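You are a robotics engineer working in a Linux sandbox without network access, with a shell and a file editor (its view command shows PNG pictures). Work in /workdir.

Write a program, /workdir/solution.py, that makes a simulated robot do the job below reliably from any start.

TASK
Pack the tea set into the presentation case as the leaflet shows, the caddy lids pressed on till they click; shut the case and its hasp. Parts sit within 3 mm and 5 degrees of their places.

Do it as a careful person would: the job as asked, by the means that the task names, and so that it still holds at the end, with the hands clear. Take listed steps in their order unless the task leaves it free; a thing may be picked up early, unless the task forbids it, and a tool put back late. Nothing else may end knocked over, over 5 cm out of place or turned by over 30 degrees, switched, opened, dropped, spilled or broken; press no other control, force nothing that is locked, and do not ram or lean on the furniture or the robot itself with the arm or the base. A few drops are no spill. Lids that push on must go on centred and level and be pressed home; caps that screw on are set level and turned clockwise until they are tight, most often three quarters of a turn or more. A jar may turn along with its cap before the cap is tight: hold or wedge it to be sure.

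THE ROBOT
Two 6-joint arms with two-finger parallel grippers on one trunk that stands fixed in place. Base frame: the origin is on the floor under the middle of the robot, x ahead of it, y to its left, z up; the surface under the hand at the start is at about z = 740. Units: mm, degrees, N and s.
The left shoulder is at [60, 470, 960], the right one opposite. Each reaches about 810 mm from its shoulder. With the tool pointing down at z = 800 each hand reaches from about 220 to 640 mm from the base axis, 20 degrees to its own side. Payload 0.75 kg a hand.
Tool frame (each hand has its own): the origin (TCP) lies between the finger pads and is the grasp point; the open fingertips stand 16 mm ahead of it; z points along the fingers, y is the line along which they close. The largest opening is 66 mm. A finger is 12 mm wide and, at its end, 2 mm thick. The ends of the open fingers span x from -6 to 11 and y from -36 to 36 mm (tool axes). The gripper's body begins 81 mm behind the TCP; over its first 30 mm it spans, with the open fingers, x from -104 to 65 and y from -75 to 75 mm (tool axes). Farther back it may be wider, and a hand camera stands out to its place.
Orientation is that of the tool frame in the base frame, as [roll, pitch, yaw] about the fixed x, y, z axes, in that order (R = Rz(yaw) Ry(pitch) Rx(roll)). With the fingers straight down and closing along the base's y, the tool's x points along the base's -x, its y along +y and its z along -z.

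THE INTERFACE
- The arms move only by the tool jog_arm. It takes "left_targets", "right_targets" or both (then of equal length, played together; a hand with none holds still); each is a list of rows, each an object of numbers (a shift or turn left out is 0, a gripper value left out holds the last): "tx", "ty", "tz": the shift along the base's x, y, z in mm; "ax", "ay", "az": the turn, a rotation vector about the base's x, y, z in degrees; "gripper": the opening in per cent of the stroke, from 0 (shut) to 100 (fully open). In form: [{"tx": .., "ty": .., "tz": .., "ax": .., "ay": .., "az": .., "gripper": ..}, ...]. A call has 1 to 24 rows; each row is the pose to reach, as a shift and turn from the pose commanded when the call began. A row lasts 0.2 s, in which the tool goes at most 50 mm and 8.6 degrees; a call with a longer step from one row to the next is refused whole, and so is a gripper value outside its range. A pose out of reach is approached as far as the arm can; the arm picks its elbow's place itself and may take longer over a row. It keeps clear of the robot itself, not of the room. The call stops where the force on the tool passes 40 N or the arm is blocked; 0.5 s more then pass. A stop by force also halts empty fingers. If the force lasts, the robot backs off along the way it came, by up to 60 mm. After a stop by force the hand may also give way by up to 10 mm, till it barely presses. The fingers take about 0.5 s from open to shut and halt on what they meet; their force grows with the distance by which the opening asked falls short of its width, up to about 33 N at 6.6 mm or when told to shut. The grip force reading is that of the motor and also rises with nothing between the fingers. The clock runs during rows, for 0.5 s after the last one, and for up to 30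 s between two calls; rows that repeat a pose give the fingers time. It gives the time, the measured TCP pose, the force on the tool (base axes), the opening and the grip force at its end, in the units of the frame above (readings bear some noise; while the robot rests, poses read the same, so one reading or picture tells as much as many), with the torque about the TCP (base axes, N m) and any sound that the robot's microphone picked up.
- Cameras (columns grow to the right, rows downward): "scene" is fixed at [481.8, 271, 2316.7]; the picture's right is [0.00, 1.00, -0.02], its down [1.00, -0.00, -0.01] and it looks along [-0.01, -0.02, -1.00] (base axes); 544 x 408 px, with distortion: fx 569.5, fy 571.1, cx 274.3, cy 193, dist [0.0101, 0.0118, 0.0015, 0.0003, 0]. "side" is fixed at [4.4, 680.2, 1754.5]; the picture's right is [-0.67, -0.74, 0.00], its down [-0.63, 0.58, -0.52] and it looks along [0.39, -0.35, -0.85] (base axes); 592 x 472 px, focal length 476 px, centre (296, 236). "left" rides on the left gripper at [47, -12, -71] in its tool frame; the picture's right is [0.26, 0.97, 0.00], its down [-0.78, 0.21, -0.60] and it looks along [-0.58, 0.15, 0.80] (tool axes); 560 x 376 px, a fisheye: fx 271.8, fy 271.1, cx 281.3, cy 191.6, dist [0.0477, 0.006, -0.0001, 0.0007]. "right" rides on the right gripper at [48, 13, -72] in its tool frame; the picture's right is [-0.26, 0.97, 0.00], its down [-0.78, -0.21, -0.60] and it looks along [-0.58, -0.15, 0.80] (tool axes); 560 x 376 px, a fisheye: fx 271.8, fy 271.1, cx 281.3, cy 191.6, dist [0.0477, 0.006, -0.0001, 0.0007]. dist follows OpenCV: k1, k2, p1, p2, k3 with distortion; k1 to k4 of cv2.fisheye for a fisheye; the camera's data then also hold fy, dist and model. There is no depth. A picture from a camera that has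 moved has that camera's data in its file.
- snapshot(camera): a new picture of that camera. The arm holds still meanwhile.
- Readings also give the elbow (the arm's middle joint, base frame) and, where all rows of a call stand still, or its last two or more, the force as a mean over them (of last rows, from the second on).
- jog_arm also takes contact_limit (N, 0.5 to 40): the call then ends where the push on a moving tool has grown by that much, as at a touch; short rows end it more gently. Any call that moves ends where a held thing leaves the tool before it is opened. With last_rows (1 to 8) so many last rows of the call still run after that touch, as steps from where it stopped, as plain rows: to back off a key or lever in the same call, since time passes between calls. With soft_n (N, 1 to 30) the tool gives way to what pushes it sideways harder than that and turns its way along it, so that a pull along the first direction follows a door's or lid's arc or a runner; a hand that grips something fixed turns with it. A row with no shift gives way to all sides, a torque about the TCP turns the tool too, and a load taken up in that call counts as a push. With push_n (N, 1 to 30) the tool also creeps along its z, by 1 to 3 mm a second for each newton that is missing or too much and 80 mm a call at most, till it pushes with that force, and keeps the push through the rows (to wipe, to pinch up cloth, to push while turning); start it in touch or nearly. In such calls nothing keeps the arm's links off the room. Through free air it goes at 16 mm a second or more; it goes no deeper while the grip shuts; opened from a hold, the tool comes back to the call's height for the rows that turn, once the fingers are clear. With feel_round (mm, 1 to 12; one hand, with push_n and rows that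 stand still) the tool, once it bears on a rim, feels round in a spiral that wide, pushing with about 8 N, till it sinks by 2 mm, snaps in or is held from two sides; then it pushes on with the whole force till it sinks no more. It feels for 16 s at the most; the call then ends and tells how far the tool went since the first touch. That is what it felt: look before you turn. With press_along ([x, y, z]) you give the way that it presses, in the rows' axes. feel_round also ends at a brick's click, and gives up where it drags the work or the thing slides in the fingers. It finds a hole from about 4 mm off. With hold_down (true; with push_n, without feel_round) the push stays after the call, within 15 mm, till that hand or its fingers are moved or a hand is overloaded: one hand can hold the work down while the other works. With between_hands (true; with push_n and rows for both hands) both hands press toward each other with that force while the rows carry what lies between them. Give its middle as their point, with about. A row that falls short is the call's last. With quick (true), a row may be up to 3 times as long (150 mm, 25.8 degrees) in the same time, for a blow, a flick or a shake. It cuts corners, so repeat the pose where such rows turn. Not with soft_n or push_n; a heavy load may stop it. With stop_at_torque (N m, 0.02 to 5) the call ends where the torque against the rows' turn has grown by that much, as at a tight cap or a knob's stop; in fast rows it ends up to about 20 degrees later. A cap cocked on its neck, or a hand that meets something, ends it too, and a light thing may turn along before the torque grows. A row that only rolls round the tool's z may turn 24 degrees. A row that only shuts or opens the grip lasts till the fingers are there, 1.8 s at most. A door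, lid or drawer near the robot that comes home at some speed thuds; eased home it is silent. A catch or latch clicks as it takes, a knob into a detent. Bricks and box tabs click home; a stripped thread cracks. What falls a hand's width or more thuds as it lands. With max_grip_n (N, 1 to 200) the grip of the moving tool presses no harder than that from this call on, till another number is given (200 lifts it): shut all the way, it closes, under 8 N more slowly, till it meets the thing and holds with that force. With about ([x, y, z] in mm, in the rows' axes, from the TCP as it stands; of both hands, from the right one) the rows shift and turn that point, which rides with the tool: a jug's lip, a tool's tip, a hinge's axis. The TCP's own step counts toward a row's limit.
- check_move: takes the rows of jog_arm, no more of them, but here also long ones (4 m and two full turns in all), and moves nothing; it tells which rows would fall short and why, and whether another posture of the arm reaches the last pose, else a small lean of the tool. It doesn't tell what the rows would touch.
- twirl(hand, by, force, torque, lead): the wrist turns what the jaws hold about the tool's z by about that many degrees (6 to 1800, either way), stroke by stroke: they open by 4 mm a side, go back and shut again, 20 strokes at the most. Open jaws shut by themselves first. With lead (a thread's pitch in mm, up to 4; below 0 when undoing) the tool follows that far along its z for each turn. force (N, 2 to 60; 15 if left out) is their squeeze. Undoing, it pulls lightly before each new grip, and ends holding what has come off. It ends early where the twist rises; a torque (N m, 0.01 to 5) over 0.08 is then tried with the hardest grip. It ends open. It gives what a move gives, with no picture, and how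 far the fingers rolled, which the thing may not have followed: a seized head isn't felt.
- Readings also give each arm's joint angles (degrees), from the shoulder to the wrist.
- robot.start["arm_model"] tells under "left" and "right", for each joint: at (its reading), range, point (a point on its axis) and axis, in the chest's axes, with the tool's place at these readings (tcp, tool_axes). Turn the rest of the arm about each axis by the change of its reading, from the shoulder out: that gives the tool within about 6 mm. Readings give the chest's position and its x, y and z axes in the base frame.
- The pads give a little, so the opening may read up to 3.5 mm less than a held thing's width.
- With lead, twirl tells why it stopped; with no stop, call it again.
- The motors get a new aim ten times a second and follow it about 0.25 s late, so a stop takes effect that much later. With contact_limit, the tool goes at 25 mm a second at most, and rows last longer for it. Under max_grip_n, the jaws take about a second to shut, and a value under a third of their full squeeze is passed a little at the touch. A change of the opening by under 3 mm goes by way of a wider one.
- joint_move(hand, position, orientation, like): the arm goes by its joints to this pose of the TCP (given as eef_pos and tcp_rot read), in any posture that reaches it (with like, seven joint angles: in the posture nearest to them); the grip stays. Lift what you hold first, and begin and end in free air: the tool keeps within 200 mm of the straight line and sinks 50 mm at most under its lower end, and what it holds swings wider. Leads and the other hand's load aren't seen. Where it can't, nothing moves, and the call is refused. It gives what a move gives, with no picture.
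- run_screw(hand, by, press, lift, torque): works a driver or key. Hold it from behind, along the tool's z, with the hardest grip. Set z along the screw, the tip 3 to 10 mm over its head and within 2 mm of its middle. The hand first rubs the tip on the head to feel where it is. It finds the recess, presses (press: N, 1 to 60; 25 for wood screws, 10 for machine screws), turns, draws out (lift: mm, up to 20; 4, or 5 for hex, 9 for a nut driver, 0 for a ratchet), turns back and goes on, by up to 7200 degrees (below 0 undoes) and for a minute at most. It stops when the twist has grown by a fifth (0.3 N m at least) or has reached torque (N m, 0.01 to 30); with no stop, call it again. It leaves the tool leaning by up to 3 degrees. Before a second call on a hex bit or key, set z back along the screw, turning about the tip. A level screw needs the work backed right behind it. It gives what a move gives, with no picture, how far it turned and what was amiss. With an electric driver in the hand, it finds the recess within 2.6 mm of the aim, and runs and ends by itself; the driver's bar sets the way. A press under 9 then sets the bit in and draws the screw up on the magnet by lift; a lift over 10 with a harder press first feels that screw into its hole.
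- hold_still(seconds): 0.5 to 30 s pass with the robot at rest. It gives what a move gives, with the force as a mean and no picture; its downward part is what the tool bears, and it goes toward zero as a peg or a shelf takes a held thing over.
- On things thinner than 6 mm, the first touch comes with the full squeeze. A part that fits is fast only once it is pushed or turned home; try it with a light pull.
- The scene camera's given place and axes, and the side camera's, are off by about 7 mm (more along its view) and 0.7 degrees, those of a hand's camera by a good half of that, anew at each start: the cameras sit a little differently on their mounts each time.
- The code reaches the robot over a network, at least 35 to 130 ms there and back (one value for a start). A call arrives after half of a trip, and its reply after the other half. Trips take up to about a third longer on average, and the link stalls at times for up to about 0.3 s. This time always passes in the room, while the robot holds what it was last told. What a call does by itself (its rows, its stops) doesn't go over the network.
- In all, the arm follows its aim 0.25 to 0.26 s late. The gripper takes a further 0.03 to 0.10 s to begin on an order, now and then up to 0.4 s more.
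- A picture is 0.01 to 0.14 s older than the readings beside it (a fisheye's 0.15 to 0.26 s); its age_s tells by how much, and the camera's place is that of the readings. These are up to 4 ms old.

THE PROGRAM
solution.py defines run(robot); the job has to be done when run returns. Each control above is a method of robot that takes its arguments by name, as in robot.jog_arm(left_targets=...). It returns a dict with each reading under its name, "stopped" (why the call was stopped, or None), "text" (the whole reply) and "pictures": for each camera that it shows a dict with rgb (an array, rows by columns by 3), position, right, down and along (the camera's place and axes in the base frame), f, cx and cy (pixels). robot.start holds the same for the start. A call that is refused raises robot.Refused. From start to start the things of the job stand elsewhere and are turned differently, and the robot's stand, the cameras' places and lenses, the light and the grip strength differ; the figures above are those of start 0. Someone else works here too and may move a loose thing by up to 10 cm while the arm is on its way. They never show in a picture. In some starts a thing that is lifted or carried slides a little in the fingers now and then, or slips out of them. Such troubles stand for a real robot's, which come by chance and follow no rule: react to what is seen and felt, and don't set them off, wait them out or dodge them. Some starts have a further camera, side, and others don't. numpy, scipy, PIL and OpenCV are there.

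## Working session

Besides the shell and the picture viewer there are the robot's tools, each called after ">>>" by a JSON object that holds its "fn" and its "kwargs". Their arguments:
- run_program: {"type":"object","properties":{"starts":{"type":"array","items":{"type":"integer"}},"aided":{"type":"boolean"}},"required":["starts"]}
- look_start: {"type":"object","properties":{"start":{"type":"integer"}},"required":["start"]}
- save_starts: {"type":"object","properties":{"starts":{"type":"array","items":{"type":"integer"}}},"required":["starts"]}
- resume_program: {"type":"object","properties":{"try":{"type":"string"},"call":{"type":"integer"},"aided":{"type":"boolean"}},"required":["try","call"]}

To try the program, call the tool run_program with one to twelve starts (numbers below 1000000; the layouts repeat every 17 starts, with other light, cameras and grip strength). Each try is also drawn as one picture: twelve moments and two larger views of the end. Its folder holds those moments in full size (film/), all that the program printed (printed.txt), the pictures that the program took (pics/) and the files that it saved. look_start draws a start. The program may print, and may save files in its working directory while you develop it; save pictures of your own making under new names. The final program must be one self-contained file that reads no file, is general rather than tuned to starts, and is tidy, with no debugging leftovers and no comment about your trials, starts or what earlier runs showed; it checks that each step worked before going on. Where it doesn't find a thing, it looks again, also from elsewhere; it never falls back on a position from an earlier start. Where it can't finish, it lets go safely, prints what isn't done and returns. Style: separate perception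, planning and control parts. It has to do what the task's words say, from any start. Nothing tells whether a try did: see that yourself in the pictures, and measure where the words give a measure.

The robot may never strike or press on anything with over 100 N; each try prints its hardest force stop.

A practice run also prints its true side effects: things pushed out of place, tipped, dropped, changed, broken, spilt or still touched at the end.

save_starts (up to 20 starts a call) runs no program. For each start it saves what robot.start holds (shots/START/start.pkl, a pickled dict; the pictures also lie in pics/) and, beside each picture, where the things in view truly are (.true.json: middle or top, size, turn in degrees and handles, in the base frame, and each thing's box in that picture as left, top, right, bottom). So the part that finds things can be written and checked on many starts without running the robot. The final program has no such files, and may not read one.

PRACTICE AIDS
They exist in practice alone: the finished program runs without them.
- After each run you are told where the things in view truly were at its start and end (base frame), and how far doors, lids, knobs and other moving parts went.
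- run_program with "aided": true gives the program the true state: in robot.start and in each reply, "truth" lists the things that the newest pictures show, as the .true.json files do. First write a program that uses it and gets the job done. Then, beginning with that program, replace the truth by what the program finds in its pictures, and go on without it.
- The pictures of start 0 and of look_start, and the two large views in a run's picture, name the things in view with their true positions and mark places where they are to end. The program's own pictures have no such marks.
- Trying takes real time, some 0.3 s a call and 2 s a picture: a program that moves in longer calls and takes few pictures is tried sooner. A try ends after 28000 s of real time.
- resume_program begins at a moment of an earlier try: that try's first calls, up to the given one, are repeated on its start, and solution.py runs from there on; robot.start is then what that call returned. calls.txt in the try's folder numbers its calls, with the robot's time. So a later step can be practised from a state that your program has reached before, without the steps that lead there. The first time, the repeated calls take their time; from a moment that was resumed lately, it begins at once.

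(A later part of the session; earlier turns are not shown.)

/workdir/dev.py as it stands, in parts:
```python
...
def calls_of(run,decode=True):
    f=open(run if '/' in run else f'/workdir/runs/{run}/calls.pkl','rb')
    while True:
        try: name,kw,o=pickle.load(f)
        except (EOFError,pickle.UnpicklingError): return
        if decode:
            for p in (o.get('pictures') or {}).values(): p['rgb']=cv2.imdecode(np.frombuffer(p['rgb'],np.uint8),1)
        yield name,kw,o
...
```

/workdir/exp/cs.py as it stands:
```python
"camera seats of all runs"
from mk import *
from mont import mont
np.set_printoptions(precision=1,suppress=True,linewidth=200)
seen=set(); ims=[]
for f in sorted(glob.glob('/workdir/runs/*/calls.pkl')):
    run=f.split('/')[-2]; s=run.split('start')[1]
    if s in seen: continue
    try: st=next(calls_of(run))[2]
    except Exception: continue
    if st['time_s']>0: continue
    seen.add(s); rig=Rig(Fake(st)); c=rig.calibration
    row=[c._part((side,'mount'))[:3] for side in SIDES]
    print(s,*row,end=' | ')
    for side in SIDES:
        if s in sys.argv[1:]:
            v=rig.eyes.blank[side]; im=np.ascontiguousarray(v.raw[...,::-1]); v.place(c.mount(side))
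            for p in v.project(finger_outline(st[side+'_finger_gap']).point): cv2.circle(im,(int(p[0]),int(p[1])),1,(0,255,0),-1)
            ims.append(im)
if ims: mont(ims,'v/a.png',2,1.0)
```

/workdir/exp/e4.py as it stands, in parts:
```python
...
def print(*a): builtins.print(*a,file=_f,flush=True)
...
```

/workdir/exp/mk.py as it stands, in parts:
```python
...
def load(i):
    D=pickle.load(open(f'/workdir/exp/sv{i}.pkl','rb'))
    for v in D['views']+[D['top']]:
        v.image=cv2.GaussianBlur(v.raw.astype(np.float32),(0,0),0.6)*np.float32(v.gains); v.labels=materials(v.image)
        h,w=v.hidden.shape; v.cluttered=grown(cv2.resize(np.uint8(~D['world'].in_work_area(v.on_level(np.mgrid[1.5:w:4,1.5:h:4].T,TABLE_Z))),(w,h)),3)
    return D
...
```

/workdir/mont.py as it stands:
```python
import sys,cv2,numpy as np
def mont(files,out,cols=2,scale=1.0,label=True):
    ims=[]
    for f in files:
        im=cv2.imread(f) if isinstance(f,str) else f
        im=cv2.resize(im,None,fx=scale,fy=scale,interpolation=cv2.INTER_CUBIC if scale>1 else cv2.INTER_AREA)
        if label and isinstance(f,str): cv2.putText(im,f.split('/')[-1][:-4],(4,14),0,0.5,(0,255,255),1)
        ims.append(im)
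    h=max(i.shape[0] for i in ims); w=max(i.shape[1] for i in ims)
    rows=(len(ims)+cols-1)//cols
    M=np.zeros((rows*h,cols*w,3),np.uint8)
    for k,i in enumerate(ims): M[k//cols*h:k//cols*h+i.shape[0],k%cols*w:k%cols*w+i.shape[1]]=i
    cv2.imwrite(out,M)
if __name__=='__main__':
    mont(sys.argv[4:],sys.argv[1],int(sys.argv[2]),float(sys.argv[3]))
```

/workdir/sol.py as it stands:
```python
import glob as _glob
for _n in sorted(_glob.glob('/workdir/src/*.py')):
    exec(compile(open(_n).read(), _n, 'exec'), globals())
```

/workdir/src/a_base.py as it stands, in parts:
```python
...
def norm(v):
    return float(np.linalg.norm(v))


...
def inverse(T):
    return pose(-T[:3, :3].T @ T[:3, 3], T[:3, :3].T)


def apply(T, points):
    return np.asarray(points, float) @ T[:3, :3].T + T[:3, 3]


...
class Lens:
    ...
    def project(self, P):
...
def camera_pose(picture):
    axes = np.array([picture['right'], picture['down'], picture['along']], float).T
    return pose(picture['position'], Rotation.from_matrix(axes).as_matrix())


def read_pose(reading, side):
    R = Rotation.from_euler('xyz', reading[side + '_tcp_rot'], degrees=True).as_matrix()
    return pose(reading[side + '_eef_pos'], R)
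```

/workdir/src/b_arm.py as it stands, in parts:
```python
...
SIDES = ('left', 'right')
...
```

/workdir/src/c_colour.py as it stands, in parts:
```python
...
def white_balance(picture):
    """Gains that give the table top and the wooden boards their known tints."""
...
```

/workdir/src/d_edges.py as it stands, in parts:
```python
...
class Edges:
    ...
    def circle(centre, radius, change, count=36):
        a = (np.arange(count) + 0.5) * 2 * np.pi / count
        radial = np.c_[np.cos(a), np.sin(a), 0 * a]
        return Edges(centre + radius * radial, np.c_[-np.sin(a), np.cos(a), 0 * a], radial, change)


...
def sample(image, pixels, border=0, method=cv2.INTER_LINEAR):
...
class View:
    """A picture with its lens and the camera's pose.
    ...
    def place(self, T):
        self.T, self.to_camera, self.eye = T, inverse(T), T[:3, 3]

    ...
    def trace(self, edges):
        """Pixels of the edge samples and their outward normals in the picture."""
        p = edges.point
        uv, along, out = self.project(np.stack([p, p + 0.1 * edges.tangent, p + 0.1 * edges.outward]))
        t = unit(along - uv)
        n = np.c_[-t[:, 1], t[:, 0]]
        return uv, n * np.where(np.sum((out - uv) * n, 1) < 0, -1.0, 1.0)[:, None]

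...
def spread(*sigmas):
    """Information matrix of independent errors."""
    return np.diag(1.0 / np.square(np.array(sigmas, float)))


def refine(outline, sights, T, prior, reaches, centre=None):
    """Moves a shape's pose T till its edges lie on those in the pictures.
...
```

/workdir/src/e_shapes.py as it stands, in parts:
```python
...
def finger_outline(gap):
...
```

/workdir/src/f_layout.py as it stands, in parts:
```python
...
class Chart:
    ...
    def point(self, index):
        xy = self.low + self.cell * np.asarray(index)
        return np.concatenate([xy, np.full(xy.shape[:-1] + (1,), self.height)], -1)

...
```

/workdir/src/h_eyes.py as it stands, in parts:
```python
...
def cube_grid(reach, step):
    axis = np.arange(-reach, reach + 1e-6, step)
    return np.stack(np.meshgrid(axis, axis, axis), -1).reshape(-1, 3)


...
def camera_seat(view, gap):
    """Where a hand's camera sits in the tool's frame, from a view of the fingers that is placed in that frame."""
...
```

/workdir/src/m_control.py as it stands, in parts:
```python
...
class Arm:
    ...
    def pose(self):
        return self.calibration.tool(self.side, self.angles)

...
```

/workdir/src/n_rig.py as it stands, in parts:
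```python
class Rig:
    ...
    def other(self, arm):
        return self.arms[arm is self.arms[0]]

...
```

```bash
cd /workdir; cat src/g_calibration.py src/j_eyes.py; grep -n "FINGER\|def finger_outline\|def on_finger" -A3 src/e_shapes.py | head -80
```

```text
# ======================================================================
# Perception: a Kalman filter on the arms' errors, the cameras' mounts and the fixed landmarks
# ======================================================================

def small_poses(steps):
    """Poses of an array of shifts and rotation vectors."""
    T = np.zeros(steps.shape[:-1] + (4, 4))
    T[..., :3, :3] = Rotation.from_rotvec(steps[..., 3:].reshape(-1, 3), degrees=True).as_matrix().reshape(
        steps.shape[:-1] + (3, 3))
    T[..., :3, 3] = steps[..., :3]
    T[..., 3, 3] = 1.0
    return T


def table_poses(places):
    """Poses on the table of an array of x, y and yaw."""
    zero = np.zeros(places.shape[:-1] + (1,))
    return small_poses(np.concatenate([places[..., :2], zero + TABLE_Z, zero, zero, places[..., 2:]], -1))


class Calibration:
    """Knows where the tools and cameras truly are, and the poses of the case and the boards."""

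    JOINT_ERROR = [2.0, 2.0, 2.0, 3.0, 3.0, 3.0]
    SLACK = vec(0.15, 0.15, 0.15, 0.2, 0.2, 0.2)
    SLACK_TRAVEL = 25.0

    def __init__(self, start, linkages):
        self.linkages = linkages
        self.blocks, self.x, self.P = {}, np.zeros(0), np.zeros((0, 0))
        self.base, self.last_angles = {}, {}
        for side in SIDES:
            self.base[side] = inverse(read_pose(start, side)) @ camera_pose(start['pictures'][side])
            self.last_angles[side] = linkages[side].angles(start)
            self._add((side, 'joints'), self.JOINT_ERROR)
            self._add((side, 'sag'), [0.5, 0.5, 0.5, 0.5])
            self._add((side, 'stand'), [1.0, 1.0, 3.0, 0.1, 0.1, 0.1])
            self._add((side, 'slack'), self.SLACK)
            self._add((side, 'mount'), [3.5, 3.5, 3.5, 0.3, 0.3, 0.3])
        self.base['scene'] = camera_pose(start['pictures']['scene'])
        self._add(('scene', 'mount'), [6.0, 6.0, 12.0, 0.6, 0.6, 0.6])

    def _add(self, name, sigmas):
        n, m = len(self.x), len(sigmas)
        self.blocks[name] = slice(n, n + m)
        self.x = np.r_[self.x, np.zeros(m)]
        self.P = np.pad(self.P, (0, m))
        self.P[n:, n:] = np.diag(np.square(sigmas))

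    def _part(self, name, x=None):
        return (self.x if x is None else x)[..., self.blocks[name]]

    def loosen(self, name, sigmas):
        block = self.blocks[name]
        self.P[block, block] += np.diag(np.square(sigmas))

    def set_landmark(self, name, T, sigmas=(25.0, 25.0, 5.0)):
        if name not in self.blocks:
            self._add(name, sigmas)
        block = self.blocks[name]
        self.x[block] = T[0, 3], T[1, 3], heading(T[:3, 0])
        self.P[block], self.P[:, block] = 0.0, 0.0
        self.loosen(name, sigmas)

    def landmark(self, name, x=None):
        return table_poses(self._part(name, x))

    def joint_errors(self, side, angles, x=None):
        errors = self._part((side, 'joints'), x) + self._part((side, 'slack'), x) + 0 * angles
        errors[..., 1:5] += self._part((side, 'sag'), x) * self.linkages[side].loads(angles)[..., 1:5]
        return errors

    def stand(self, side, x=None):
        shoulder = pose(self.linkages[side].shoulder)
        return shoulder @ small_poses(self._part((side, 'stand'), x)) @ inverse(shoulder)

    def tool(self, side, angles, x=None):
        """The tool's true pose at the angles that the motors read."""
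        return self.stand(side, x) @ self.linkages[side].tool(angles + self.joint_errors(side, angles, x))

    def angles_for(self, side, T):
        """The angles that the motors have to read for the tool to be at T, and the reach to spare."""
        true, spare = self.linkages[side].solve(inverse(self.stand(side)) @ T)
        return true - self.joint_errors(side, true - self._part((side, 'joints'))), spare

    def mount(self, name, x=None):
        return self.base[name] @ small_poses(self._part((name, 'mount'), x))

    def seat_camera(self, side, position):
        self.x[self.blocks[side, 'mount']][:3] = apply(inverse(self.base[side]), position)

    def state(self):
        return self.x.copy(), self.P.copy()

    def restore(self, state):
        self.x, self.P = (array.copy() for array in state)

    def forget_slack(self, side, keep):
        block = self.blocks[side, 'slack']
        self.x[block] *= keep
        self.P[block] *= keep
        self.P[:, block] *= keep
        self.loosen((side, 'slack'), self.SLACK * math.sqrt(1 - keep ** 2))

    def travel(self, side, angles):
        """The part of a joint's error that the model leaves out is forgotten as the arm moves."""
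        self.forget_slack(side, 0.9 * math.exp(-norm(angles - self.last_angles[side]) / self.SLACK_TRAVEL))
        self.last_angles[side] = angles
        self.linkages[side].errors = self.joint_errors(side, angles)

    def _twists(self, place):
        """How a pose, given as a function of the state, shifts at the origin and turns with each state entry."""
        step = 1e-3
        T = place(np.vstack([self.x, self.x + step * np.eye(len(self.x))]))
        D = (T[1:] - T[0]) @ inverse(T[0]) / step
        return np.c_[D[:, :3, 3], D[:, 2, 1], D[:, 0, 2], D[:, 1, 0]].T

    def doubt(self, view, camera, place, points):
        """The largest standard deviation, in pixels, of where the points show."""
        twists = self._twists(place) - self._twists(camera)
        shifts = twists[:3].T[:, None] + np.cross(twists[3:].T[:, None], points)
        J = (view.project(points + 1e-3 * shifts) - view.project(points)) / 1e-3
        return math.sqrt(np.einsum('ipc,ij,jpc->p', J, self.P, J, optimize=True).max())

    def explain_turn(self, camera, rotvec):
        """The likeliest state in which the camera is turned by so much."""
        J = self._twists(camera)[3:]
        return self.x + self.P @ J.T @ np.linalg.solve(J @ self.P @ J.T, np.radians(rotvec))

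    def observe(self, view, camera, shapes, reaches, guess=None):
        """Updates the state from the edges in a view; gives how many of each shape's edges agree, and show.

        camera and each shape's place are functions of the state; shapes are (outline, place, hidden pixels).
        """
        prior, precision = self.x.copy(), np.linalg.inv(self.P)
        if guess is not None:
            self.x = guess
        camera_twists = self._twists(camera)
        twists = [self._twists(place) - camera_twists for _, place, _ in shapes]
        view.place(camera(self.x))
        for reach in reaches:
            width = max(0.45, 0.22 * reach)
            found = []
            for outline, place, hidden in shapes:
                T = place(self.x)
                edges = outline(apply(inverse(T), view.eye))
                found.append((edges.point, view.match(edges.placed(T), reach, hidden)))
            for _ in range(3):
                information, pull, counts = precision.copy(), precision @ (prior - self.x), []
                for (_, place, _), (points, matches), twist in zip(shapes, found, twists):
                    A, b, agreeing = matches.normal_equations(view, apply(place(self.x), points), np.zeros(3), width)
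                    information += twist.T @ A @ twist
                    pull += twist.T @ b
                    counts.append((agreeing, matches.visible.sum()))
                self.x = self.x + np.linalg.solve(information, pull)
                view.place(camera(self.x))
        self.P = np.linalg.inv(information)
        self.P = (self.P + self.P.T) / 2
        return counts


class Eyes:
    """Takes pictures, and places their cameras by the edges of the case and the boards."""

    def __init__(self, robot, world):
        self.robot, self.world, self.calibration = robot, world, world.calibration
        pictures = robot.start['pictures']
        self.gains = {camera: white_balance(pictures[camera]) for camera in ('scene',) + SIDES}
        self.blank = {side: self._seat(side, pictures[side], robot.start[side + '_finger_gap']) for side in SIDES}

    def _seat(self, side, picture, gap):
        """Finds the camera's place on the hand; gives a view that knows how far each pixel is from being hidden."""
        calibration = self.calibration
        view = View(picture, calibration.mount(side))
        calibration.seat_camera(side, camera_seat(view, gap))
        calibration.observe(view, lambda x: calibration.mount(side, x),
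                            [(lambda eye: finger_outline(gap), lambda x: small_poses(0 * x[..., :6]), view.hidden)], (2, 2))
        free = np.pad(1 - (view.hidden | finger_mask(view, pose(), FULL_GAP)), 1)
        view.inset = cv2.distanceTransform(free, cv2.DIST_L2, 3)[1:-1, 1:-1]
        return view

    def _place(self, name):
        return lambda x: self.calibration.landmark(name, x)

    def _shapes(self, names, hidden):
        return [(lambda eye, name=name: self.world.landmark_outline(name, eye), self._place(name), hidden)
                for name in names]

    def _covered(self, view, margin):
        covered = np.zeros_like(view.hidden)
        for points in self.world.covers():
            paint_hull(covered, view, points)
        return grown(covered, margin) | view.hidden

    def overhead(self, picture=None):
        picture = picture or self.robot.snapshot(camera='scene')['pictures']['scene']
        return View(picture, self.calibration.mount('scene'), self.gains['scene'])

    def find_landmarks(self):
        """Finds the case and the boards afresh from above; gives the view."""
        view = self.overhead()
        if not self.world.survey_from_above(view):
            raise Trouble('the case or a board is not in sight')
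        before = self.world.landmarks()
        self.calibration.observe(view, lambda x: self.calibration.mount('scene', x),
                                 self._shapes(before, self._covered(view, 1)), (4, 3, 2, 2))
        self.world.follow(before)
        self.world.update_leaflet(view)
        return view

    def look(self, arm):
        """A view from the arm's camera; it also tells how the part in the hand sits there."""
        calibration, side = self.calibration, arm.side
        picture = self.robot.snapshot(camera=side)['pictures'][side]
        arm.angles = arm.linkage.solve(camera_pose(picture) @ inverse(calibration.base[side]))[0]
        view = View(picture, arm.pose @ calibration.mount(side), self.gains[side])
        view.side, view.angles = side, arm.angles
        view.hidden |= finger_mask(view, arm.pose, arm.gap)
        gilded = np.zeros_like(view.hidden)
        paint_hull(gilded, view, self.world.case_hulls()[0])
        view.labels[(gilded > 0) & (view.labels == BOARD)] = GREY
        if arm.load:
            seen = see_in_hand(view, arm.pose, arm.load.shape, arm.hold)
            arm.load.merit = seen.merit
            arm.carry(arm.load, inverse(arm.pose) @ seen.T)
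        self.register(view)
        arm.carry(arm.load, arm.hold)
        return view

    def register(self, view):
        """Places a new view; where it bears out a landmark poorly, it tries whether the landmarks have been nudged."""
        calibration, before, prior = self.calibration, self.world.landmarks(), self.calibration.state()
        merit = self.locate(view)
        if any(agreeing < 0.78 * visible - 2 for agreeing, visible in view.support.values()):
            least = -np.inf if view.astray else merit + 5.0
            calibration.restore(prior)
            for name in view.support:
                calibration.loosen(name, (5.0, 5.0, 1.7))
            if self.locate(view) < least:
                calibration.restore(prior)
                self.locate(view)
        self.world.follow(before)

    def locate(self, view):
        """Places a hand's view by the landmarks and learns from it, unless they are not where they should be.

        Afterwards view.astray names the landmarks that were not, and view.anchor is the case's pose.
        """
        calibration, world = self.calibration, self.world

        def camera(x):
            return calibration.tool(view.side, view.angles, x) @ calibration.mount(view.side, x)

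        view.place(camera(calibration.x))
        covered = self._covered(view, 4)
        names, doubt = [], 0.0
        for name, T in world.landmarks().items():
            points = apply(T, world.landmark_outline(name, apply(inverse(T), view.eye)).point)
            points = points[sample(covered, view.project(points), 1, cv2.INTER_NEAREST) == 0]
            if len(points) >= 6:
                names.append(name)
                doubt = max(doubt, calibration.doubt(view, camera, self._place(name), points[::4]))
        guesses = [None] if names else []
        if doubt > 12.0:
            guesses += [calibration.explain_turn(camera, view.T[:3, :3] @ rotvec) for rotvec in rough_turns(view, world)]
        reaches = [reach for reach in (20, 14, 10, 7) if reach < 3 * doubt] + [5, 3, 2, 2]
        before, fits = calibration.state(), []
        for guess in guesses:
            counts = calibration.observe(view, camera, self._shapes(names, covered), reaches, guess)
            fits.append((np.sum(counts, 0) @ vec(1.0, -0.62), dict(zip(names, counts)), calibration.state()))
            calibration.restore(before)
            if np.sum(counts, 0) @ vec(1.0, -0.85) > 0.0 and fits[-1][0] > 25.0:
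                break
        merit, view.support, after = max(fits, key=lambda fit: fit[0], default=(0.0, {}, before))
        view.astray = [name for name, (agreeing, visible) in view.support.items()
                       if agreeing < (0.6 if name == 'case' else 0.5) * visible - 8]
        if not view.astray and (doubt < 20.0 or merit > 12.0):
            calibration.restore(after)
        view.place(camera(calibration.x))
        view.anchor = world.case
        height, width = view.hidden.shape
        ground = view.on_level(np.mgrid[1.5:width:4, 1.5:height:4].T, TABLE_Z)
        view.cluttered = grown(cv2.resize(np.uint8(~world.in_work_area(ground)), (width, height)), 3)
        return merit

    def relocate(self, view):
        """Places an earlier view anew, by what has been learnt since."""
        before = self.calibration.state()
        self.calibration.forget_slack(view.side, 0.0)
        self.locate(view)
        self.calibration.restore(before)
        view.place(self.world.case @ inverse(view.anchor) @ view.T)
125:FINGER_FAR_TIP, FINGER_NEAR_TIP, FINGER_OUTER_TIP = vec(-1.2, 0.05, 15.9), vec(6.1, 0.1, 15.9), vec(8.6, 2.35, 15.9)
126:FINGER_FAR_ROOT, FINGER_OUTER_ROOT = vec(-19.3, 5.0, -35.0), vec(14.8, 15.0, -14.0)
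127:FINGER_SILHOUETTE = np.array([FINGER_FAR_TIP, FINGER_NEAR_TIP, FINGER_OUTER_TIP, (16.0, 17.5, -20.0),
128-                              (16.0, 34.0, -24.0), (20.0, 42.0, -36.0), (20.0, 60.0, -70.0),
129:                              (0.0, 60.0, -110.0), (-40.0, 0.0, -110.0), (-30.0, 2.0, -62.0), FINGER_FAR_ROOT])
130-
131-# Sections of a finger (z, least and most x, inner and outer y), and boxes of the hand's body.
132:FINGER_SECTIONS = np.array([(16, -1.2, 8.6, 0, 2.4), (8, -4.5, 10, 0.3, 5), (0, -7.5, 11, 0.5, 8), (-10, -12, 13.5, 1, 12),
133-                            (-21, -17.5, 16, 2, 16), (-33, -24, 19, 3, 20), (-46, -31, 22, 4, 25), (-64, -23, 17, 4, 25)])
134-HAND_BOXES = [((-22, -77, -97), (18, 77, -74), 7), ((-120, -24, -138), (-66, 24, -95), 2),
135-              ((18, -25, -90), (60, 25, -70), 2), ((-45, -25, -135), (12, 25, -97), 1)]
--
140:def on_finger(points, sign, gap):
141-    return points * vec(1, sign, 1) + vec(0, sign * gap / 2, 0)
142-
143-
144:def finger_outline(gap):
145-    pieces = []
146-    for sign in (1, -1):
147-        for a, b, begin, end, outward, count in (
148:                (FINGER_FAR_TIP, FINGER_FAR_ROOT, 0.08, 0.9, (-1, -sign, 0), 24),
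149:                (FINGER_FAR_TIP, FINGER_NEAR_TIP, 0.15, 0.85, (0, -sign, 1), 8),
150:                (FINGER_OUTER_TIP, FINGER_OUTER_ROOT, 0.06, 1.2, (1, sign, 0), 20)):
151-            a, b = on_finger(a, sign, gap), on_finger(b, sign, gap)
152-            pieces.append(Edges.line(a + begin * (b - a), a + end * (b - a), outward, BRIGHTER, count))
153-    return Edges.join(pieces)
--
158:    finger = np.array([(x, y, z, 0.06 * (16 - z)) for z, low, high, inner, outer in FINGER_SECTIONS
159-                       for x, y in ((low, inner), (high, inner), (low, outer), (high, outer))])
160-    balls = [np.c_[on_finger(finger[:, :3], sign, gap), finger[:, 3]] for sign in (1, -1)]
161-    for low, high, steps in HAND_BOXES:
```

```bash
cd /workdir; ./py exp/cs.py 70 71 84
```

```text
14 [-0.1 -3.5 -2.2] [-3.2  2.8 -4.2] | 3 [ 1.3  2.7 -1.3] [-0.8 -2.6 -1.2] | 10 [0.7 3.  1.3] [-6.5 -4.5 -0.7] | 0 [ -5.6  -1.8 -13.3] [-1.9  1.  -7.1] | 16 [ 1.4  0.9 -2. ] [-0.2  7.1 -1.1] | 1 [ 1.2 -0.8  2.4] [-2.4 -3.  -1.3] | 2 [-0.9  0.3 -0.3] [ 1.   1.1 -3.6] | 4 [-1.2  1.7  4.5] [-2.7  0.8 -3.7] | 5 [-2.1 -0.4  6.6] [ 1.1 -2.3 -2.4] | 6 [ 3.6  4.2 -0.1] [-4.9  1.8 -7.7] | 7 [-4.4 -0.2 -2.5] [ 1.2  0.  -4.2] | 8 [3.  1.  1.3] [ 0.4  0.3 -0.1] | 11 [  2.8   3.7 -10.4] [-3.6  0.7  0.9] | 12 [ -0.7   0.5 -10.9] [-0.7 -2.8 -3.9] | 13 [-2.4  1.4  4.9] [-2.9 -2.7  7.4] | 15 [-0.1 -0.6  0.6] [-0.  -0.8  1.1] | 9 [ 4.2  1.1 -1.7] [-0.1  2.5  2.3] | 20 [-5.1  2.8 -0.2] [ 2.1  1.  -8.3] | 31 [-1.6 -1.7 -0.4] [-0.9  0.2  7.9] | 41 [  1.5   0.  -12.9] [0.9 5.8 0.5] | 47 [-0.4  1.8 -2. ] [ 4.1 -5.5 -2.4] | 49 [ 2.1 -0.7 -2.3] [-2.9 -1.6 -4.7] | 52 [ 2.5  1.5 -5.9] [-4.9 -1.  -2. ] | 53 [ 5.4 -4.5  1. ] [ 2.7  2.4 -3.9] | 55 [-0.1 -0.6  1.6] [1.1 0.7 5.7] | 57 [-2.3  1.2 -6.1] [ 0.7 -3.2 -4.6] |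 58 [  3.8   4.9 -12.5] [1.8 3.5 0.5] | 66 [-1.4 -3.1  5.7] [ 1.7 -1.   2.2] | 70 [-2.7 -4.4 13.5] [ 3.  -0.6  1.9] | 71 [ 1.7 -4.2  7.7] [4.3 0.8 4.1] | 72 [-2.9 -0.4 -3.6] [-5.5  1.1 -4. ] | 75 [ 3.2  1.8 -5.2] [ 3.3 -1.3 -1.6] | 77 [-2.2  2.  -2.5] [-0.1  2.3 -1.3] | 84 [ -0.5  -1.3 -10.4] [  0.8  -0.  -11.1] | 
```

View /workdir/v/a.png

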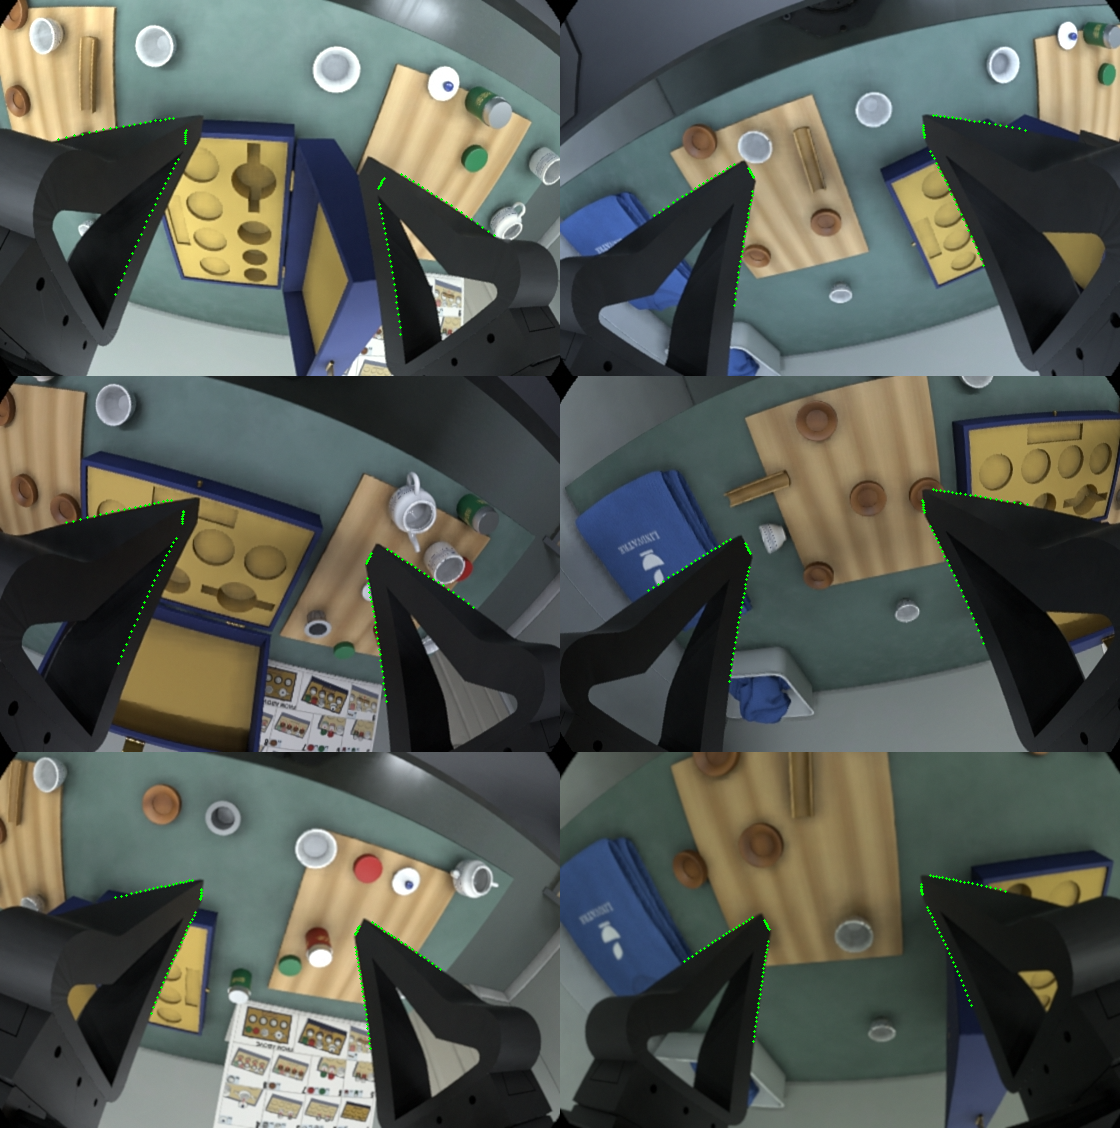

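```bash
cd /workdir; ls shots | wc -l; ls shots | tr '\n' ' '; cat exp/mk.py | head -60; cat src/c_colour.py
```

```text
17
0 1 10 11 12 13 14 15 16 2 3 4 5 6 7 8 9 from dev import *
from sol import *
RUNS={int(os.path.basename(r).split('start')[1]):os.path.basename(r) for r in glob.glob('/workdir/runs/01[123]_start*')}
def truth_of(run):
    d={}
    for n,k,o in calls_of(run,False):
        for t in o.get('truth') or []: d[(t['name'],tuple(t['centre']))]=t
    return list(d.values())
def load(i):
    D=pickle.load(open(f'/workdir/exp/sv{i}.pkl','rb'))
    for v in D['views']+[D['top']]:
        v.image=cv2.GaussianBlur(v.raw.astype(np.float32),(0,0),0.6)*np.float32(v.gains); v.labels=materials(v.image)
        h,w=v.hidden.shape; v.cluttered=grown(cv2.resize(np.uint8(~D['world'].in_work_area(v.on_level(np.mgrid[1.5:w:4,1.5:h:4].T,TABLE_Z))),(w,h)),3)
    return D
class Fake:
    def __init__(s,start): s.start=start
    def snapshot(s,**k): return s.o
if __name__=='__main__':
  for i in range(17):
    it=(c for c in calls_of(RUNS[i]) if c[0]!='note'); robot=Fake(next(it)[2]); rig=Rig(robot); views=[]
    rig.world.survey_from_above(rig.eyes.overhead(robot.start['pictures']['scene']))
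    for n,k,o in it:
        robot.o=o
        if n=='jog_arm': rig.arms['right_targets' in k].take(o)
        elif k['camera']=='scene': top=rig.eyes.find_landmarks()
        else: views.append(rig.eyes.look(rig.arms[k['camera']=='right']))
    a=[v.astray for v in views if v.astray]
    for v in views: rig.eyes.relocate(v)
    if a: print('astray',a)
    top.place(rig.calibration.mount('scene'))
    print(i,len(views),' '.join('%d/%d'%tuple(np.sum(list(v.support.values()),0)) if v.support else '-' for v in views))
    for v in views+[top]:
        v.gains=(v.image/np.maximum(cv2.GaussianBlur(v.raw.astype(np.float32),(0,0),0.6),1e-6))[200,280]; del v.image, v.labels
    pickle.dump(dict(world=rig.world,views=views,top=top,truth=truth_of(RUNS[i])),open(f'exp/sv{i}.pkl','wb'))
def rig_of(i):
    D=load(i); rig=Rig(Fake(next(calls_of(RUNS[i]))[2])); W=D['world']; rig.world=W; rig.calibration=W.calibration; rig.eyes.world=W; rig.eyes.calibration=W.calibration
    for a in rig.arms: a.calibration=W.calibration; a.angles=a.linkage.solve(rig.parking_pose(a))[0]
    S={s.name:s for s in TEA_SET}; W.parts=[Part(S[n],T,1.0) for n,T in pickle.load(open(f'/workdir/exp/parts{i}.pkl','rb'))]
    return rig,D
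def survey_of(run,upto):
    it=(c for c in calls_of(run) if c[0]!='note'); robot=Fake(next(it)[2]); rig=Rig(robot); views=[]
    rig.world.survey_from_above(rig.eyes.overhead(robot.start['pictures']['scene']))
    for i,(n,k,o) in enumerate(it):
        if i>=upto: break
        robot.o=o
        if n=='jog_arm': rig.arms['right_targets' in k].take(o)
        elif k['camera']=='scene': top=rig.eyes.find_landmarks()
        else: views.append(rig.eyes.look(rig.arms[k['camera']=='right']))
    for v in views: rig.eyes.relocate(v)
    return rig,views,top

# ======================================================================
# Perception: materials, told apart by their tint (log of red and of blue over green)
# ======================================================================

DARK, TABLE, GREY, BOARD, LINING, BAMBOO, BROWN, RED, RUST, GREEN, OLIVE, NAVY, CLOTH = range(13)

TINT_STREAKS = [
    (TABLE, (-0.22, -0.06), (-0.14, -0.04)), (GREY, (-0.04, 0.0), (0.04, -0.10)),
    (GREY, (-0.03, 0.0), (-0.03, 0.14)), (BOARD, (0.13, -0.25), (0.215, -0.37)),
    (LINING, (0.16, -0.52), (0.36, -1.30)), (BAMBOO, (0.24, -0.46), (0.37, -0.70)),
    (BROWN, (0.26, -0.16), (0.42, -0.52)), (BROWN, (0.42, -0.52), (0.54, -0.90)),
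    (RED, (0.50, -0.02), (1.40, -0.08)), (RUST, (0.65, -0.38), (1.20, -0.42)),
    (GREEN, (-0.38, -0.24), (-0.95, -0.47)), (OLIVE, (-0.12, -0.52), (-0.60, -0.54)),
    (NAVY, (-0.07, 0.33), (-0.22, 0.65)), (CLOTH, (-0.27, 0.44), (-0.55, 0.70))]
TINT_STEP, TINT_SPAN = 0.01, 1.6


def material_table():
    axis = np.arange(-TINT_SPAN, TINT_SPAN, TINT_STEP) + TINT_STEP / 2
    tints = np.stack(np.meshgrid(axis, axis, indexing='ij'), -1)
    distances = []
    for _, a, b in TINT_STREAKS:
        a, b = vec(*a), vec(*b)
        along = np.clip((tints - a) @ (b - a) / norm(b - a) ** 2, 0, 1)
        distances.append(np.linalg.norm(tints - a - along[..., None] * (b - a), axis=-1))
    return np.array([streak[0] for streak in TINT_STREAKS], np.uint8)[np.argmin(distances, 0)]


MATERIAL_OF_TINT = material_table()


def tint_cells(image):
    level = np.log(cv2.GaussianBlur(image, (0, 0), 0.5) + 3)
    cells = (level[..., [0, 2]] - level[..., [1]] + TINT_SPAN) / TINT_STEP
    return np.clip(cells, 0, len(MATERIAL_OF_TINT) - 1).astype(int)


def materials(image):
    cells = tint_cells(image)
    return np.where(image.max(2) < 16, DARK, MATERIAL_OF_TINT[cells[..., 0], cells[..., 1]]).astype(np.uint8)


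def among(labels, kinds):
    table = np.zeros(256, bool)
    table[list(kinds)] = True
    return table[labels]


def white_balance(picture):
    """Gains that give the table top and the wooden boards their known tints."""
    image = np.asarray(picture['rgb'])[..., :3].astype(np.float32)
    cells = tint_cells(image)[image.max(2) > 45]
    counts = np.zeros(MATERIAL_OF_TINT.shape)
    np.add.at(counts, (cells[:, 0], cells[:, 1]), 1)
    counts = cv2.GaussianBlur(counts, (0, 0), 1.5)
    span = 18

    def around(tint):
        i, j = (round((t + TINT_SPAN) / TINT_STEP) for t in tint)
        return counts[i - span:i + span + 1, j - span:j + span + 1]

    both = around((-0.17, -0.05)) * (around((0.17, -0.32)) + 0.1 * around((0.18, -0.6)))
    i, j = np.unravel_index(both.argmax(), both.shape)
    return np.exp(-vec(i - span + 0.5, 0, j - span + 0.5) * TINT_STEP)
```

>>> {"fn": "save_starts", "kwargs": {"starts": [17,18,19,21,22,23,24,25,26,27,28,29,30,32,33,34,35,36,37,38]}}

```text
shots/17: start.pkl, pics/000_scene.true.json, pics/000_right.true.json, pics/000_left.true.json, pics/000_side.true.json
shots/18: start.pkl, pics/000_scene.true.json, pics/000_right.true.json, pics/000_left.true.json, pics/000_side.true.json
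shots/19: start.pkl, pics/000_scene.true.json, pics/000_right.true.json, pics/000_left.true.json, pics/000_side.true.json
shots/21: start.pkl, pics/000_scene.true.json, pics/000_right.true.json, pics/000_left.true.json, pics/000_side.true.json
shots/22: start.pkl, pics/000_scene.true.json, pics/000_right.true.json, pics/000_left.true.json, pics/000_side.true.json
shots/23: start.pkl, pics/000_scene.true.json, pics/000_right.true.json, pics/000_left.true.json, pics/000_side.true.json
shots/24: start.pkl, pics/000_scene.true.json, pics/000_right.true.json, pics/000_left.true.json, pics/000_side.true.json
shots/25: start.pkl, pics/000_scene.true.json, pics/000_right.true.json, pics/000_left.true.json, pics/000_side.true.json
shots/26: start.pkl, pics/000_scene.true.json, pics/000_right.true.json, pics/000_left.true.json, pics/000_side.true.json
shots/27: start.pkl, pics/000_scene.true.json, pics/000_right.true.json, pics/000_left.true.json, pics/000_side.true.json
shots/28: start.pkl, pics/000_scene.true.json, pics/000_right.true.json, pics/000_left.true.json, pics/000_side.true.json
shots/29: start.pkl, pics/000_scene.true.json, pics/000_right.true.json, pics/000_left.true.json, pics/000_side.true.json
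shots/30: start.pkl, pics/000_scene.true.json, pics/000_right.true.json, pics/000_left.true.json, pics/000_side.true.json
shots/32: start.pkl, pics/000_scene.true.json, pics/000_right.true.json, pics/000_left.true.json, pics/000_side.true.json
shots/33: start.pkl, pics/000_scene.true.json, pics/000_right.true.json, pics/000_left.true.json, pics/000_side.true.json
shots/34: start.pkl, pics/000_scene.true.json, pics/000_right.true.json, pics/000_left.true.json, pics/000_side.true.json
shots/35: start.pkl, pics/000_scene.true.json, pics/000_right.true.json, pics/000_left.true.json, pics/000_side.true.json
shots/36: start.pkl, pics/000_scene.true.json, pics/000_right.true.json, pics/000_left.true.json, pics/000_side.true.json
shots/37: start.pkl, pics/000_scene.true.json, pics/000_right.true.json, pics/000_left.true.json, pics/000_side.true.json
shots/38: start.pkl, pics/000_scene.true.json, pics/000_right.true.json, pics/000_left.true.json, pics/000_side.true.json
```

>>> {"fn": "save_starts", "kwargs": {"starts": [39,40,42,43,44,45,46,48,50,51,54,56,59,60,61,62,63,64,65,67]}}

```text
shots/39: start.pkl, pics/000_scene.true.json, pics/000_right.true.json, pics/000_left.true.json, pics/000_side.true.json
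shots/40: start.pkl, pics/000_scene.true.json, pics/000_right.true.json, pics/000_left.true.json, pics/000_side.true.json
shots/42: start.pkl, pics/000_scene.true.json, pics/000_right.true.json, pics/000_left.true.json, pics/000_side.true.json
shots/43: start.pkl, pics/000_scene.true.json, pics/000_right.true.json, pics/000_left.true.json, pics/000_side.true.json
shots/44: start.pkl, pics/000_scene.true.json, pics/000_right.true.json, pics/000_left.true.json, pics/000_side.true.json
shots/45: start.pkl, pics/000_scene.true.json, pics/000_right.true.json, pics/000_left.true.json, pics/000_side.true.json
shots/46: start.pkl, pics/000_scene.true.json, pics/000_right.true.json, pics/000_left.true.json, pics/000_side.true.json
shots/48: start.pkl, pics/000_scene.true.json, pics/000_right.true.json, pics/000_left.true.json, pics/000_side.true.json
shots/50: start.pkl, pics/000_scene.true.json, pics/000_right.true.json, pics/000_left.true.json, pics/000_side.true.json
shots/51: start.pkl, pics/000_scene.true.json, pics/000_right.true.json, pics/000_left.true.json, pics/000_side.true.json
shots/54: start.pkl, pics/000_scene.true.json, pics/000_right.true.json, pics/000_left.true.json, pics/000_side.true.json
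shots/56: start.pkl, pics/000_scene.true.json, pics/000_right.true.json, pics/000_left.true.json, pics/000_side.true.json
shots/59: start.pkl, pics/000_scene.true.json, pics/000_right.true.json, pics/000_left.true.json, pics/000_side.true.json
shots/60: start.pkl, pics/000_scene.true.json, pics/000_right.true.json, pics/000_left.true.json, pics/000_side.true.json
shots/61: start.pkl, pics/000_scene.true.json, pics/000_right.true.json, pics/000_left.true.json, pics/000_side.true.json
shots/62: start.pkl, pics/000_scene.true.json, pics/000_right.true.json, pics/000_left.true.json, pics/000_side.true.json
start 63: the simulator could not run this start; take another
shots/64: start.pkl, pics/000_scene.true.json, pics/000_right.true.json, pics/000_left.true.json, pics/000_side.true.json
shots/65: start.pkl, pics/000_scene.true.json, pics/000_right.true.json, pics/000_left.true.json, pics/000_side.true.json
shots/67: start.pkl, pics/000_scene.true.json, pics/000_right.true.json, pics/000_left.true.json, pics/000_side.true.json
```

```bash
cd /workdir; cat > exp/starts.py <<'E'
"all start dicts known"
from mk import *
def all_starts():
    d={}
    for f in glob.glob('/workdir/shots/*/start.pkl'): d[int(f.split('/')[-2])]=f
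    for f in sorted(glob.glob('/workdir/runs/*/calls.pkl')):
        run=f.split('/')[-2]; s=int(run.split('start')[1])
        d.setdefault(s,run)
    for s in sorted(d):
        f=d[s]
        st=pickle.load(open(f,'rb')) if f.endswith('.pkl') else next(calls_of(f))[2]
        if st['time_s']==0: yield s,st
E
cat > exp/t1.py <<'E'
from starts import *
np.set_printoptions(precision=1,suppress=True,linewidth=200)
rows=[]
for s,st in all_starts():
    for side in SIDES:
        pic=st['pictures'][side]; gap=st[side+'_finger_gap']
        base=inverse(read_pose(st,side))@camera_pose(pic)
        v=View(pic,base,white_balance(pic)); seat=camera_seat(v,gap); v.place(pose(seat,base[:3,:3]))
        uv,n=v.trace(finger_outline(gap))
        inner=sample(v.image,uv-3*n); outer=sample(v.image,uv+3*n)
        b=inner.mean(1); ch=np.ptp(inner,axis=1)
        rows.append([s,*np.percentile(b,[5,50,95,100]),*np.percentile(ch,[50,95]),*np.percentile(outer.mean(1),[5,25,50])])
rows=np.array(rows); print(len(rows)); print(np.percentile(rows[:,1:],[0,5,50,95,100],axis=0))
E
./py exp/t1.py
```

```text
146
[[ 12.5  18.3  23.9  25.8   1.2   2.6  18.8  29.5  50.2]
 [ 17.4  25.5  30.2  31.2   1.5   3.1  23.   44.9  69.2]
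 [ 25.2  31.8  38.7  41.2   2.4   6.   44.   80.6 103.9]
 [ 35.8  42.4  53.6  60.7   4.6  13.6  69.3 113.6 147.7]
 [ 42.7  49.2  68.2 111.7   6.   26.7  97.9 130.  165. ]]
```

```bash
cd /workdir; cat > exp/t2.py <<'E'
from starts import *
from mont import mont
np.set_printoptions(precision=1,suppress=True,linewidth=200)
def seat2(view, gap, dbg=None):
    foreign = np.clip(np.maximum((view.image.mean(2) - 45) / 25, (np.ptp(view.image, axis=2) - 4) / 8), 0, 1).astype(np.float32)
    edges = finger_outline(gap)
    normals = view.trace(edges)[1]
    def merit(points, width, normals=normals):
        pixels = view.project(points)
        return np.mean(sample(foreign, pixels + width * normals) - 1.5 * sample(foreign, pixels - width * normals), -1)
    shifts = cube_grid(19.5, 1.5)
    rough = merit(edges.point[::2] + shifts[:, None], 4, normals[::2])
    fits = []
    for _ in range(5):
        shift = shifts[rough.argmax()]
        rough[np.linalg.norm(shifts - shift, axis=1) < 4] = -np.inf
        fits.append(refine(lambda eye: edges, [(view, view.hidden)], pose(shift),
                           spread(6, 6, 6, 0.05, 0.05, 0.05), (6, 4, 3, 2), pose()))
    sc=[merit(apply(f.T,edges.point),2.5)+0.3*f.support for f in fits]
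    if dbg is not None: dbg+= [(round(s,2),round(f.support,2),(view.eye-f.T[:3,3]).round(1)) for s,f in zip(sc,fits)]
    return view.eye - fits[int(np.argmax(sc))].T[:3, 3]
rows=[]; ims=[]
for s,st in all_starts():
    for side in SIDES:
        pic=st['pictures'][side]; gap=st[side+'_finger_gap']
        base=inverse(read_pose(st,side))@camera_pose(pic)
        v=View(pic,base,white_balance(pic)); old=camera_seat(v,gap); dbg=[]; new=seat2(v,gap,dbg)
        dbg.sort(key=lambda d:-d[0]); other=[d for d in dbg if norm(d[2]-new)>2.5]
        rows.append([dbg[0][0],dbg[0][1],dbg[0][0]-(other[0][0] if other else 0),new[0],abs(new[1]),new[2],*(new-base[:3,3])])
        if norm(old-new)>1.0 or rows[-1][2]<0.15 or dbg[0][0]<0.7: 
            print(s,side,old,new,dbg[0],other[:1])
            im=np.ascontiguousarray(v.raw[...,::-1]); v.place(pose(new,base[:3,:3]))
            for p in v.project(finger_outline(gap).point): cv2.circle(im,(int(p[0]),int(p[1])),1,(0,255,0),-1)
            cv2.putText(im,f'{s} {side}',(250,20),0,0.6,(0,255,255),2); ims.append(im)
rows=np.array(rows); np.set_printoptions(precision=2); print(np.percentile(rows,[0,5,50,95,100],axis=0), rows.std(0))
if ims: mont(ims[:8],'v/a.png',2,1.0)
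E
./py exp/t2.py
```

```text
0 left [ 55.2 -20.  -78.9] [ 53.2 -17.5 -71.3] (np.float64(0.8), np.float64(0.6), array([ 53.2, -17.5, -71.3])) [(np.float64(0.72), np.float64(0.89), array([ 55.2, -20. , -78.9]))]
3 right [ 50.   11.9 -71.4] [ 50.2  11.8 -69.9] (np.float64(1.03), np.float64(0.45), array([ 50.2,  11.8, -69.9])) [(np.float64(0.79), np.float64(0.62), array([ 47.6,   9.1, -62.5]))]
4 right [ 50.1  11.7 -75.3] [ 49.8  11.4 -74.4] (np.float64(1.15), np.float64(0.77), array([ 49.8,  11.4, -74.4])) []
5 left [ 43.8 -13.5 -65.9] [ 43.3 -13.7 -64.2] (np.float64(1.01), np.float64(0.68), array([ 43.3, -13.7, -64.2])) [(np.float64(0.59), np.float64(0.46), array([ 45.9, -13.3, -54.8]))]
7 left [ 49.  -16.7 -72.4] [ 49.  -16.7 -72.3] (np.float64(1.0), np.float64(0.87), array([ 49. , -16.7, -72.3])) [(np.float64(0.89), np.float64(0.64), array([ 48. , -17.1, -69.8]))]
8 left [ 48.2  -9.7 -70.7] [ 48.1  -9.6 -70.3] (np.float64(0.81), np.float64(0.81), array([ 48.1,  -9.6, -70.3])) [(np.float64(0.69), np.float64(0.6), array([ 45.7,  -6.8, -61. ]))]
11 left [ 52.1 -11.1 -81.5] [ 52.1 -11.1 -81.6] (np.float64(1.03), np.float64(0.89), array([ 52.1, -11.1, -81.6])) [(np.float64(0.9), np.float64(0.63), array([ 51.2, -11.6, -79. ]))]
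20 left [ 44.3 -16.9 -72.6] [ 44.3 -17.  -72.7] (np.float64(0.88), np.float64(0.88), array([ 44.3, -16.9, -72.7])) [(np.float64(0.74), np.float64(0.62), array([ 42.5, -14.1, -64.5]))]
24 right [ 48.8   6.7 -68.2] [ 49.    6.7 -66.7] (np.float64(1.11), np.float64(0.78), array([ 49. ,   6.7, -66.7])) [(np.float64(0.8), np.float64(0.63), array([ 47.8,   5.6, -64.3]))]
27 left [ 48.9 -11.7 -76.8] [ 46.6  -9.  -67.7] (np.float64(0.73), np.float64(0.56), array([ 46.6,  -9. , -67.7])) [(np.float64(0.71), np.float64(0.82), array([ 48.9, -11.7, -76.9]))]
30 left [ 49.9 -14.6 -74.9] [ 49.9 -14.6 -74.9] (np.float64(0.91), np.float64(0.88), array([ 49.9, -14.6, -74.9])) [(np.float64(0.82), np.float64(0.61), array([ 47.9, -12. , -66.5]))]
33 right [ 45.9  11.9 -64.8] [ 48.7  14.6 -69.7] (np.float64(1.14), np.float64(0.66), array([ 48.7,  14.6, -69.7])) [(np.float64(0.75), np.float64(0.49), array([ 47.1,  15.4, -65.6]))]
38 left [ 46.9 -10.8 -71.9] [ 46.1  -9.7 -68.5] (np.float64(0.83), np.float64(0.62), array([ 46.1,  -9.7, -68.4])) [(np.float64(0.81), np.float64(0.67), array([ 44.6,  -7.9, -62.4]))]
40 left [ 46.4  -9.  -65.4] [ 49.3 -11.8 -72.2] (np.float64(0.94), np.float64(0.61), array([ 49.3, -11.8, -72.2])) [(np.float64(0.55), np.float64(0.6), array([ 46.4,  -9. , -65.3]))]
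45 left [ 46.3 -15.6 -71.4] [ 45.8 -14.9 -69.7] (np.float64(1.0), np.float64(0.71), array([ 45.8, -14.9, -69.7])) [(np.float64(0.53), np.float64(0.48), array([ 47.3, -15.3, -66. ]))]
45 right [ 46.6   8.1 -64.6] [ 48.8  10.5 -73.1] (np.float64(1.09), np.float64(0.6), array([ 48.8,  10.5, -73.1])) [(np.float64(0.7), np.float64(0.61), array([ 46.6,   8.1, -64.6]))]
46 left [ 51.9 -14.2 -74.2] [ 51.9 -14.2 -74.2] (np.float64(0.7), np.float64(0.8), array([ 51.9, -14.2, -74.2])) [(np.float64(0.66), np.float64(0.41), array([ 53. , -14. , -67.1]))]
47 left [ 47.8 -12.2 -74. ] [ 47.8 -12.2 -74. ] (np.float64(0.7), np.float64(0.92), array([ 47.8, -12.2, -74. ])) [(np.float64(0.7), np.float64(0.63), array([ 45.6,  -9.4, -64.9]))]
51 left [ 46.  -15.  -71.1] [ 44.  -12.2 -62.7] (np.float64(0.74), np.float64(0.6), array([ 44. , -12.2, -62.7])) [(np.float64(0.57), np.float64(0.87), array([ 46. , -15. , -71.1]))]
54 left [ 51.1 -14.8 -78.7] [ 48.9 -12.1 -69.7] (np.float64(0.69), np.float64(0.6), array([ 48.9, -12.1, -69.7])) [(np.float64(0.66), np.float64(0.86), array([ 51.2, -14.8, -78.8]))]
59 left [ 54.7 -16.2 -76.2] [ 54.7 -16.2 -76.2] (np.float64(0.92), np.float64(0.93), array([ 54.7, -16.2, -76.2])) [(np.float64(0.88), np.float64(0.61), array([ 52.4, -13.5, -67.9]))]
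61 left [ 47.4 -16.1 -74.1] [ 45.4 -13.3 -65.9] (np.float64(0.72), np.float64(0.61), array([ 45.4, -13.3, -65.9])) [(np.float64(0.58), np.float64(0.89), array([ 47.4, -16.1, -74.1]))]
64 left [ 50.9 -16.4 -75. ] [ 50.9 -16.4 -75. ] (np.float64(0.87), np.float64(0.9), array([ 50.9, -16.4, -75. ])) [(np.float64(0.77), np.float64(0.62), array([ 48.8, -13.8, -67. ]))]
67 left [ 49.2 -14.  -73.7] [ 49.2 -14.  -73.7] (np.float64(0.68), np.float64(0.88), array([ 49.2, -14. , -73.7])) [(np.float64(0.43), np.float64(0.64), array([ 46.7, -11.4, -67.1]))]
70 left [ 43.2 -13.3 -58.6] [ 49.9 -13.9 -77.7] (np.float64(0.8), np.float64(0.67), array([ 49.9, -13.9, -77.7])) [(np.float64(0.68), np.float64(0.45), array([ 47.6, -11.2, -68.8]))]
71 left [ 46.7 -11.8 -62.6] [ 49.2 -14.5 -68.4] (np.float64(0.99), np.float64(0.71), array([ 49.2, -14.5, -68.4])) [(np.float64(0.81), np.float64(0.64), array([ 47.8, -12.9, -65.5]))]
77 left [ 47.6 -15.1 -73.9] [ 47.6 -15.1 -73.9] (np.float64(0.62), np.float64(0.87), array([ 47.6, -15.1, -73.9])) [(np.float64(0.62), np.float64(0.65), array([ 45.6, -12.4, -64.8]))]
84 left [ 55.3 -14.6 -78.1] [ 55.3 -14.6 -78.1] (np.float64(0.89), np.float64(0.86), array([ 55.3, -14.6, -78.1])) [(np.float64(0.81), np.float64(0.59), array([ 52.9, -12. , -69.5]))]
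[[  0.62   0.45   0.    40.25   6.27 -82.5   -8.21  -7.02 -12.84]
 [  0.76   0.61   0.08  43.69   8.67 -78.75  -4.75  -4.39  -7.29]
 [  1.07   0.87   0.39  49.04  13.1  -72.36   0.76   0.09  -0.91]
 [  1.21   0.93   0.78  54.21  17.05 -66.27   5.95   4.59   5.08]
 [  1.26   0.94   1.17  58.98  18.45 -60.44  10.92   6.63  10.66]] [0.13 0.09 0.21 3.25 2.5  3.82 3.31 2.76 3.88]
```

```bash
cd /workdir; cat > exp/t3.py <<'E'
from starts import *
from mont import mont
want={(0,'left'):[[55.2,-20,-78.9],[53.2,-17.5,-71.3]],(51,'left'):[[46,-15,-71.1],[44,-12.2,-62.7]],(38,'left'):[[46.9,-10.8,-71.9],[46.1,-9.7,-68.5]],(33,'right'):[[45.9,11.9,-64.8],[48.7,14.6,-69.7]],(3,'right'):[[50,11.9,-71.4],[50.2,11.8,-69.9]],(45,'right'):[[46.6,8.1,-64.6],[48.8,10.5,-73.1]]}
ims=[]
for s,st in all_starts():
    for side in SIDES:
        if (s,side) not in want: continue
        pic=st['pictures'][side]; gap=st[side+'_finger_gap']; base=inverse(read_pose(st,side))@camera_pose(pic)
        v=View(pic,base); im=np.uint8(255*(v.raw[...,::-1]/255.)**0.6); im=cv2.resize(im,None,fx=2,fy=2,interpolation=cv2.INTER_CUBIC)
        for seat,col in zip(want[s,side],[(0,0,255),(0,255,0)]):
            v.place(pose(seat,base[:3,:3]))
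            for p in v.project(finger_outline(gap).point): cv2.circle(im,(int(2*p[0]+1),int(2*p[1]+1)),1,col,-1)
        im=np.ascontiguousarray(im[180:720,100:1060]); cv2.putText(im,f'{s} {side}',(400,20),0,0.6,(0,255,255),2); ims.append(im)
mont(ims,'v/a.png',2,0.9)
E
./py exp/t3.py
```

```text
(no output)
```

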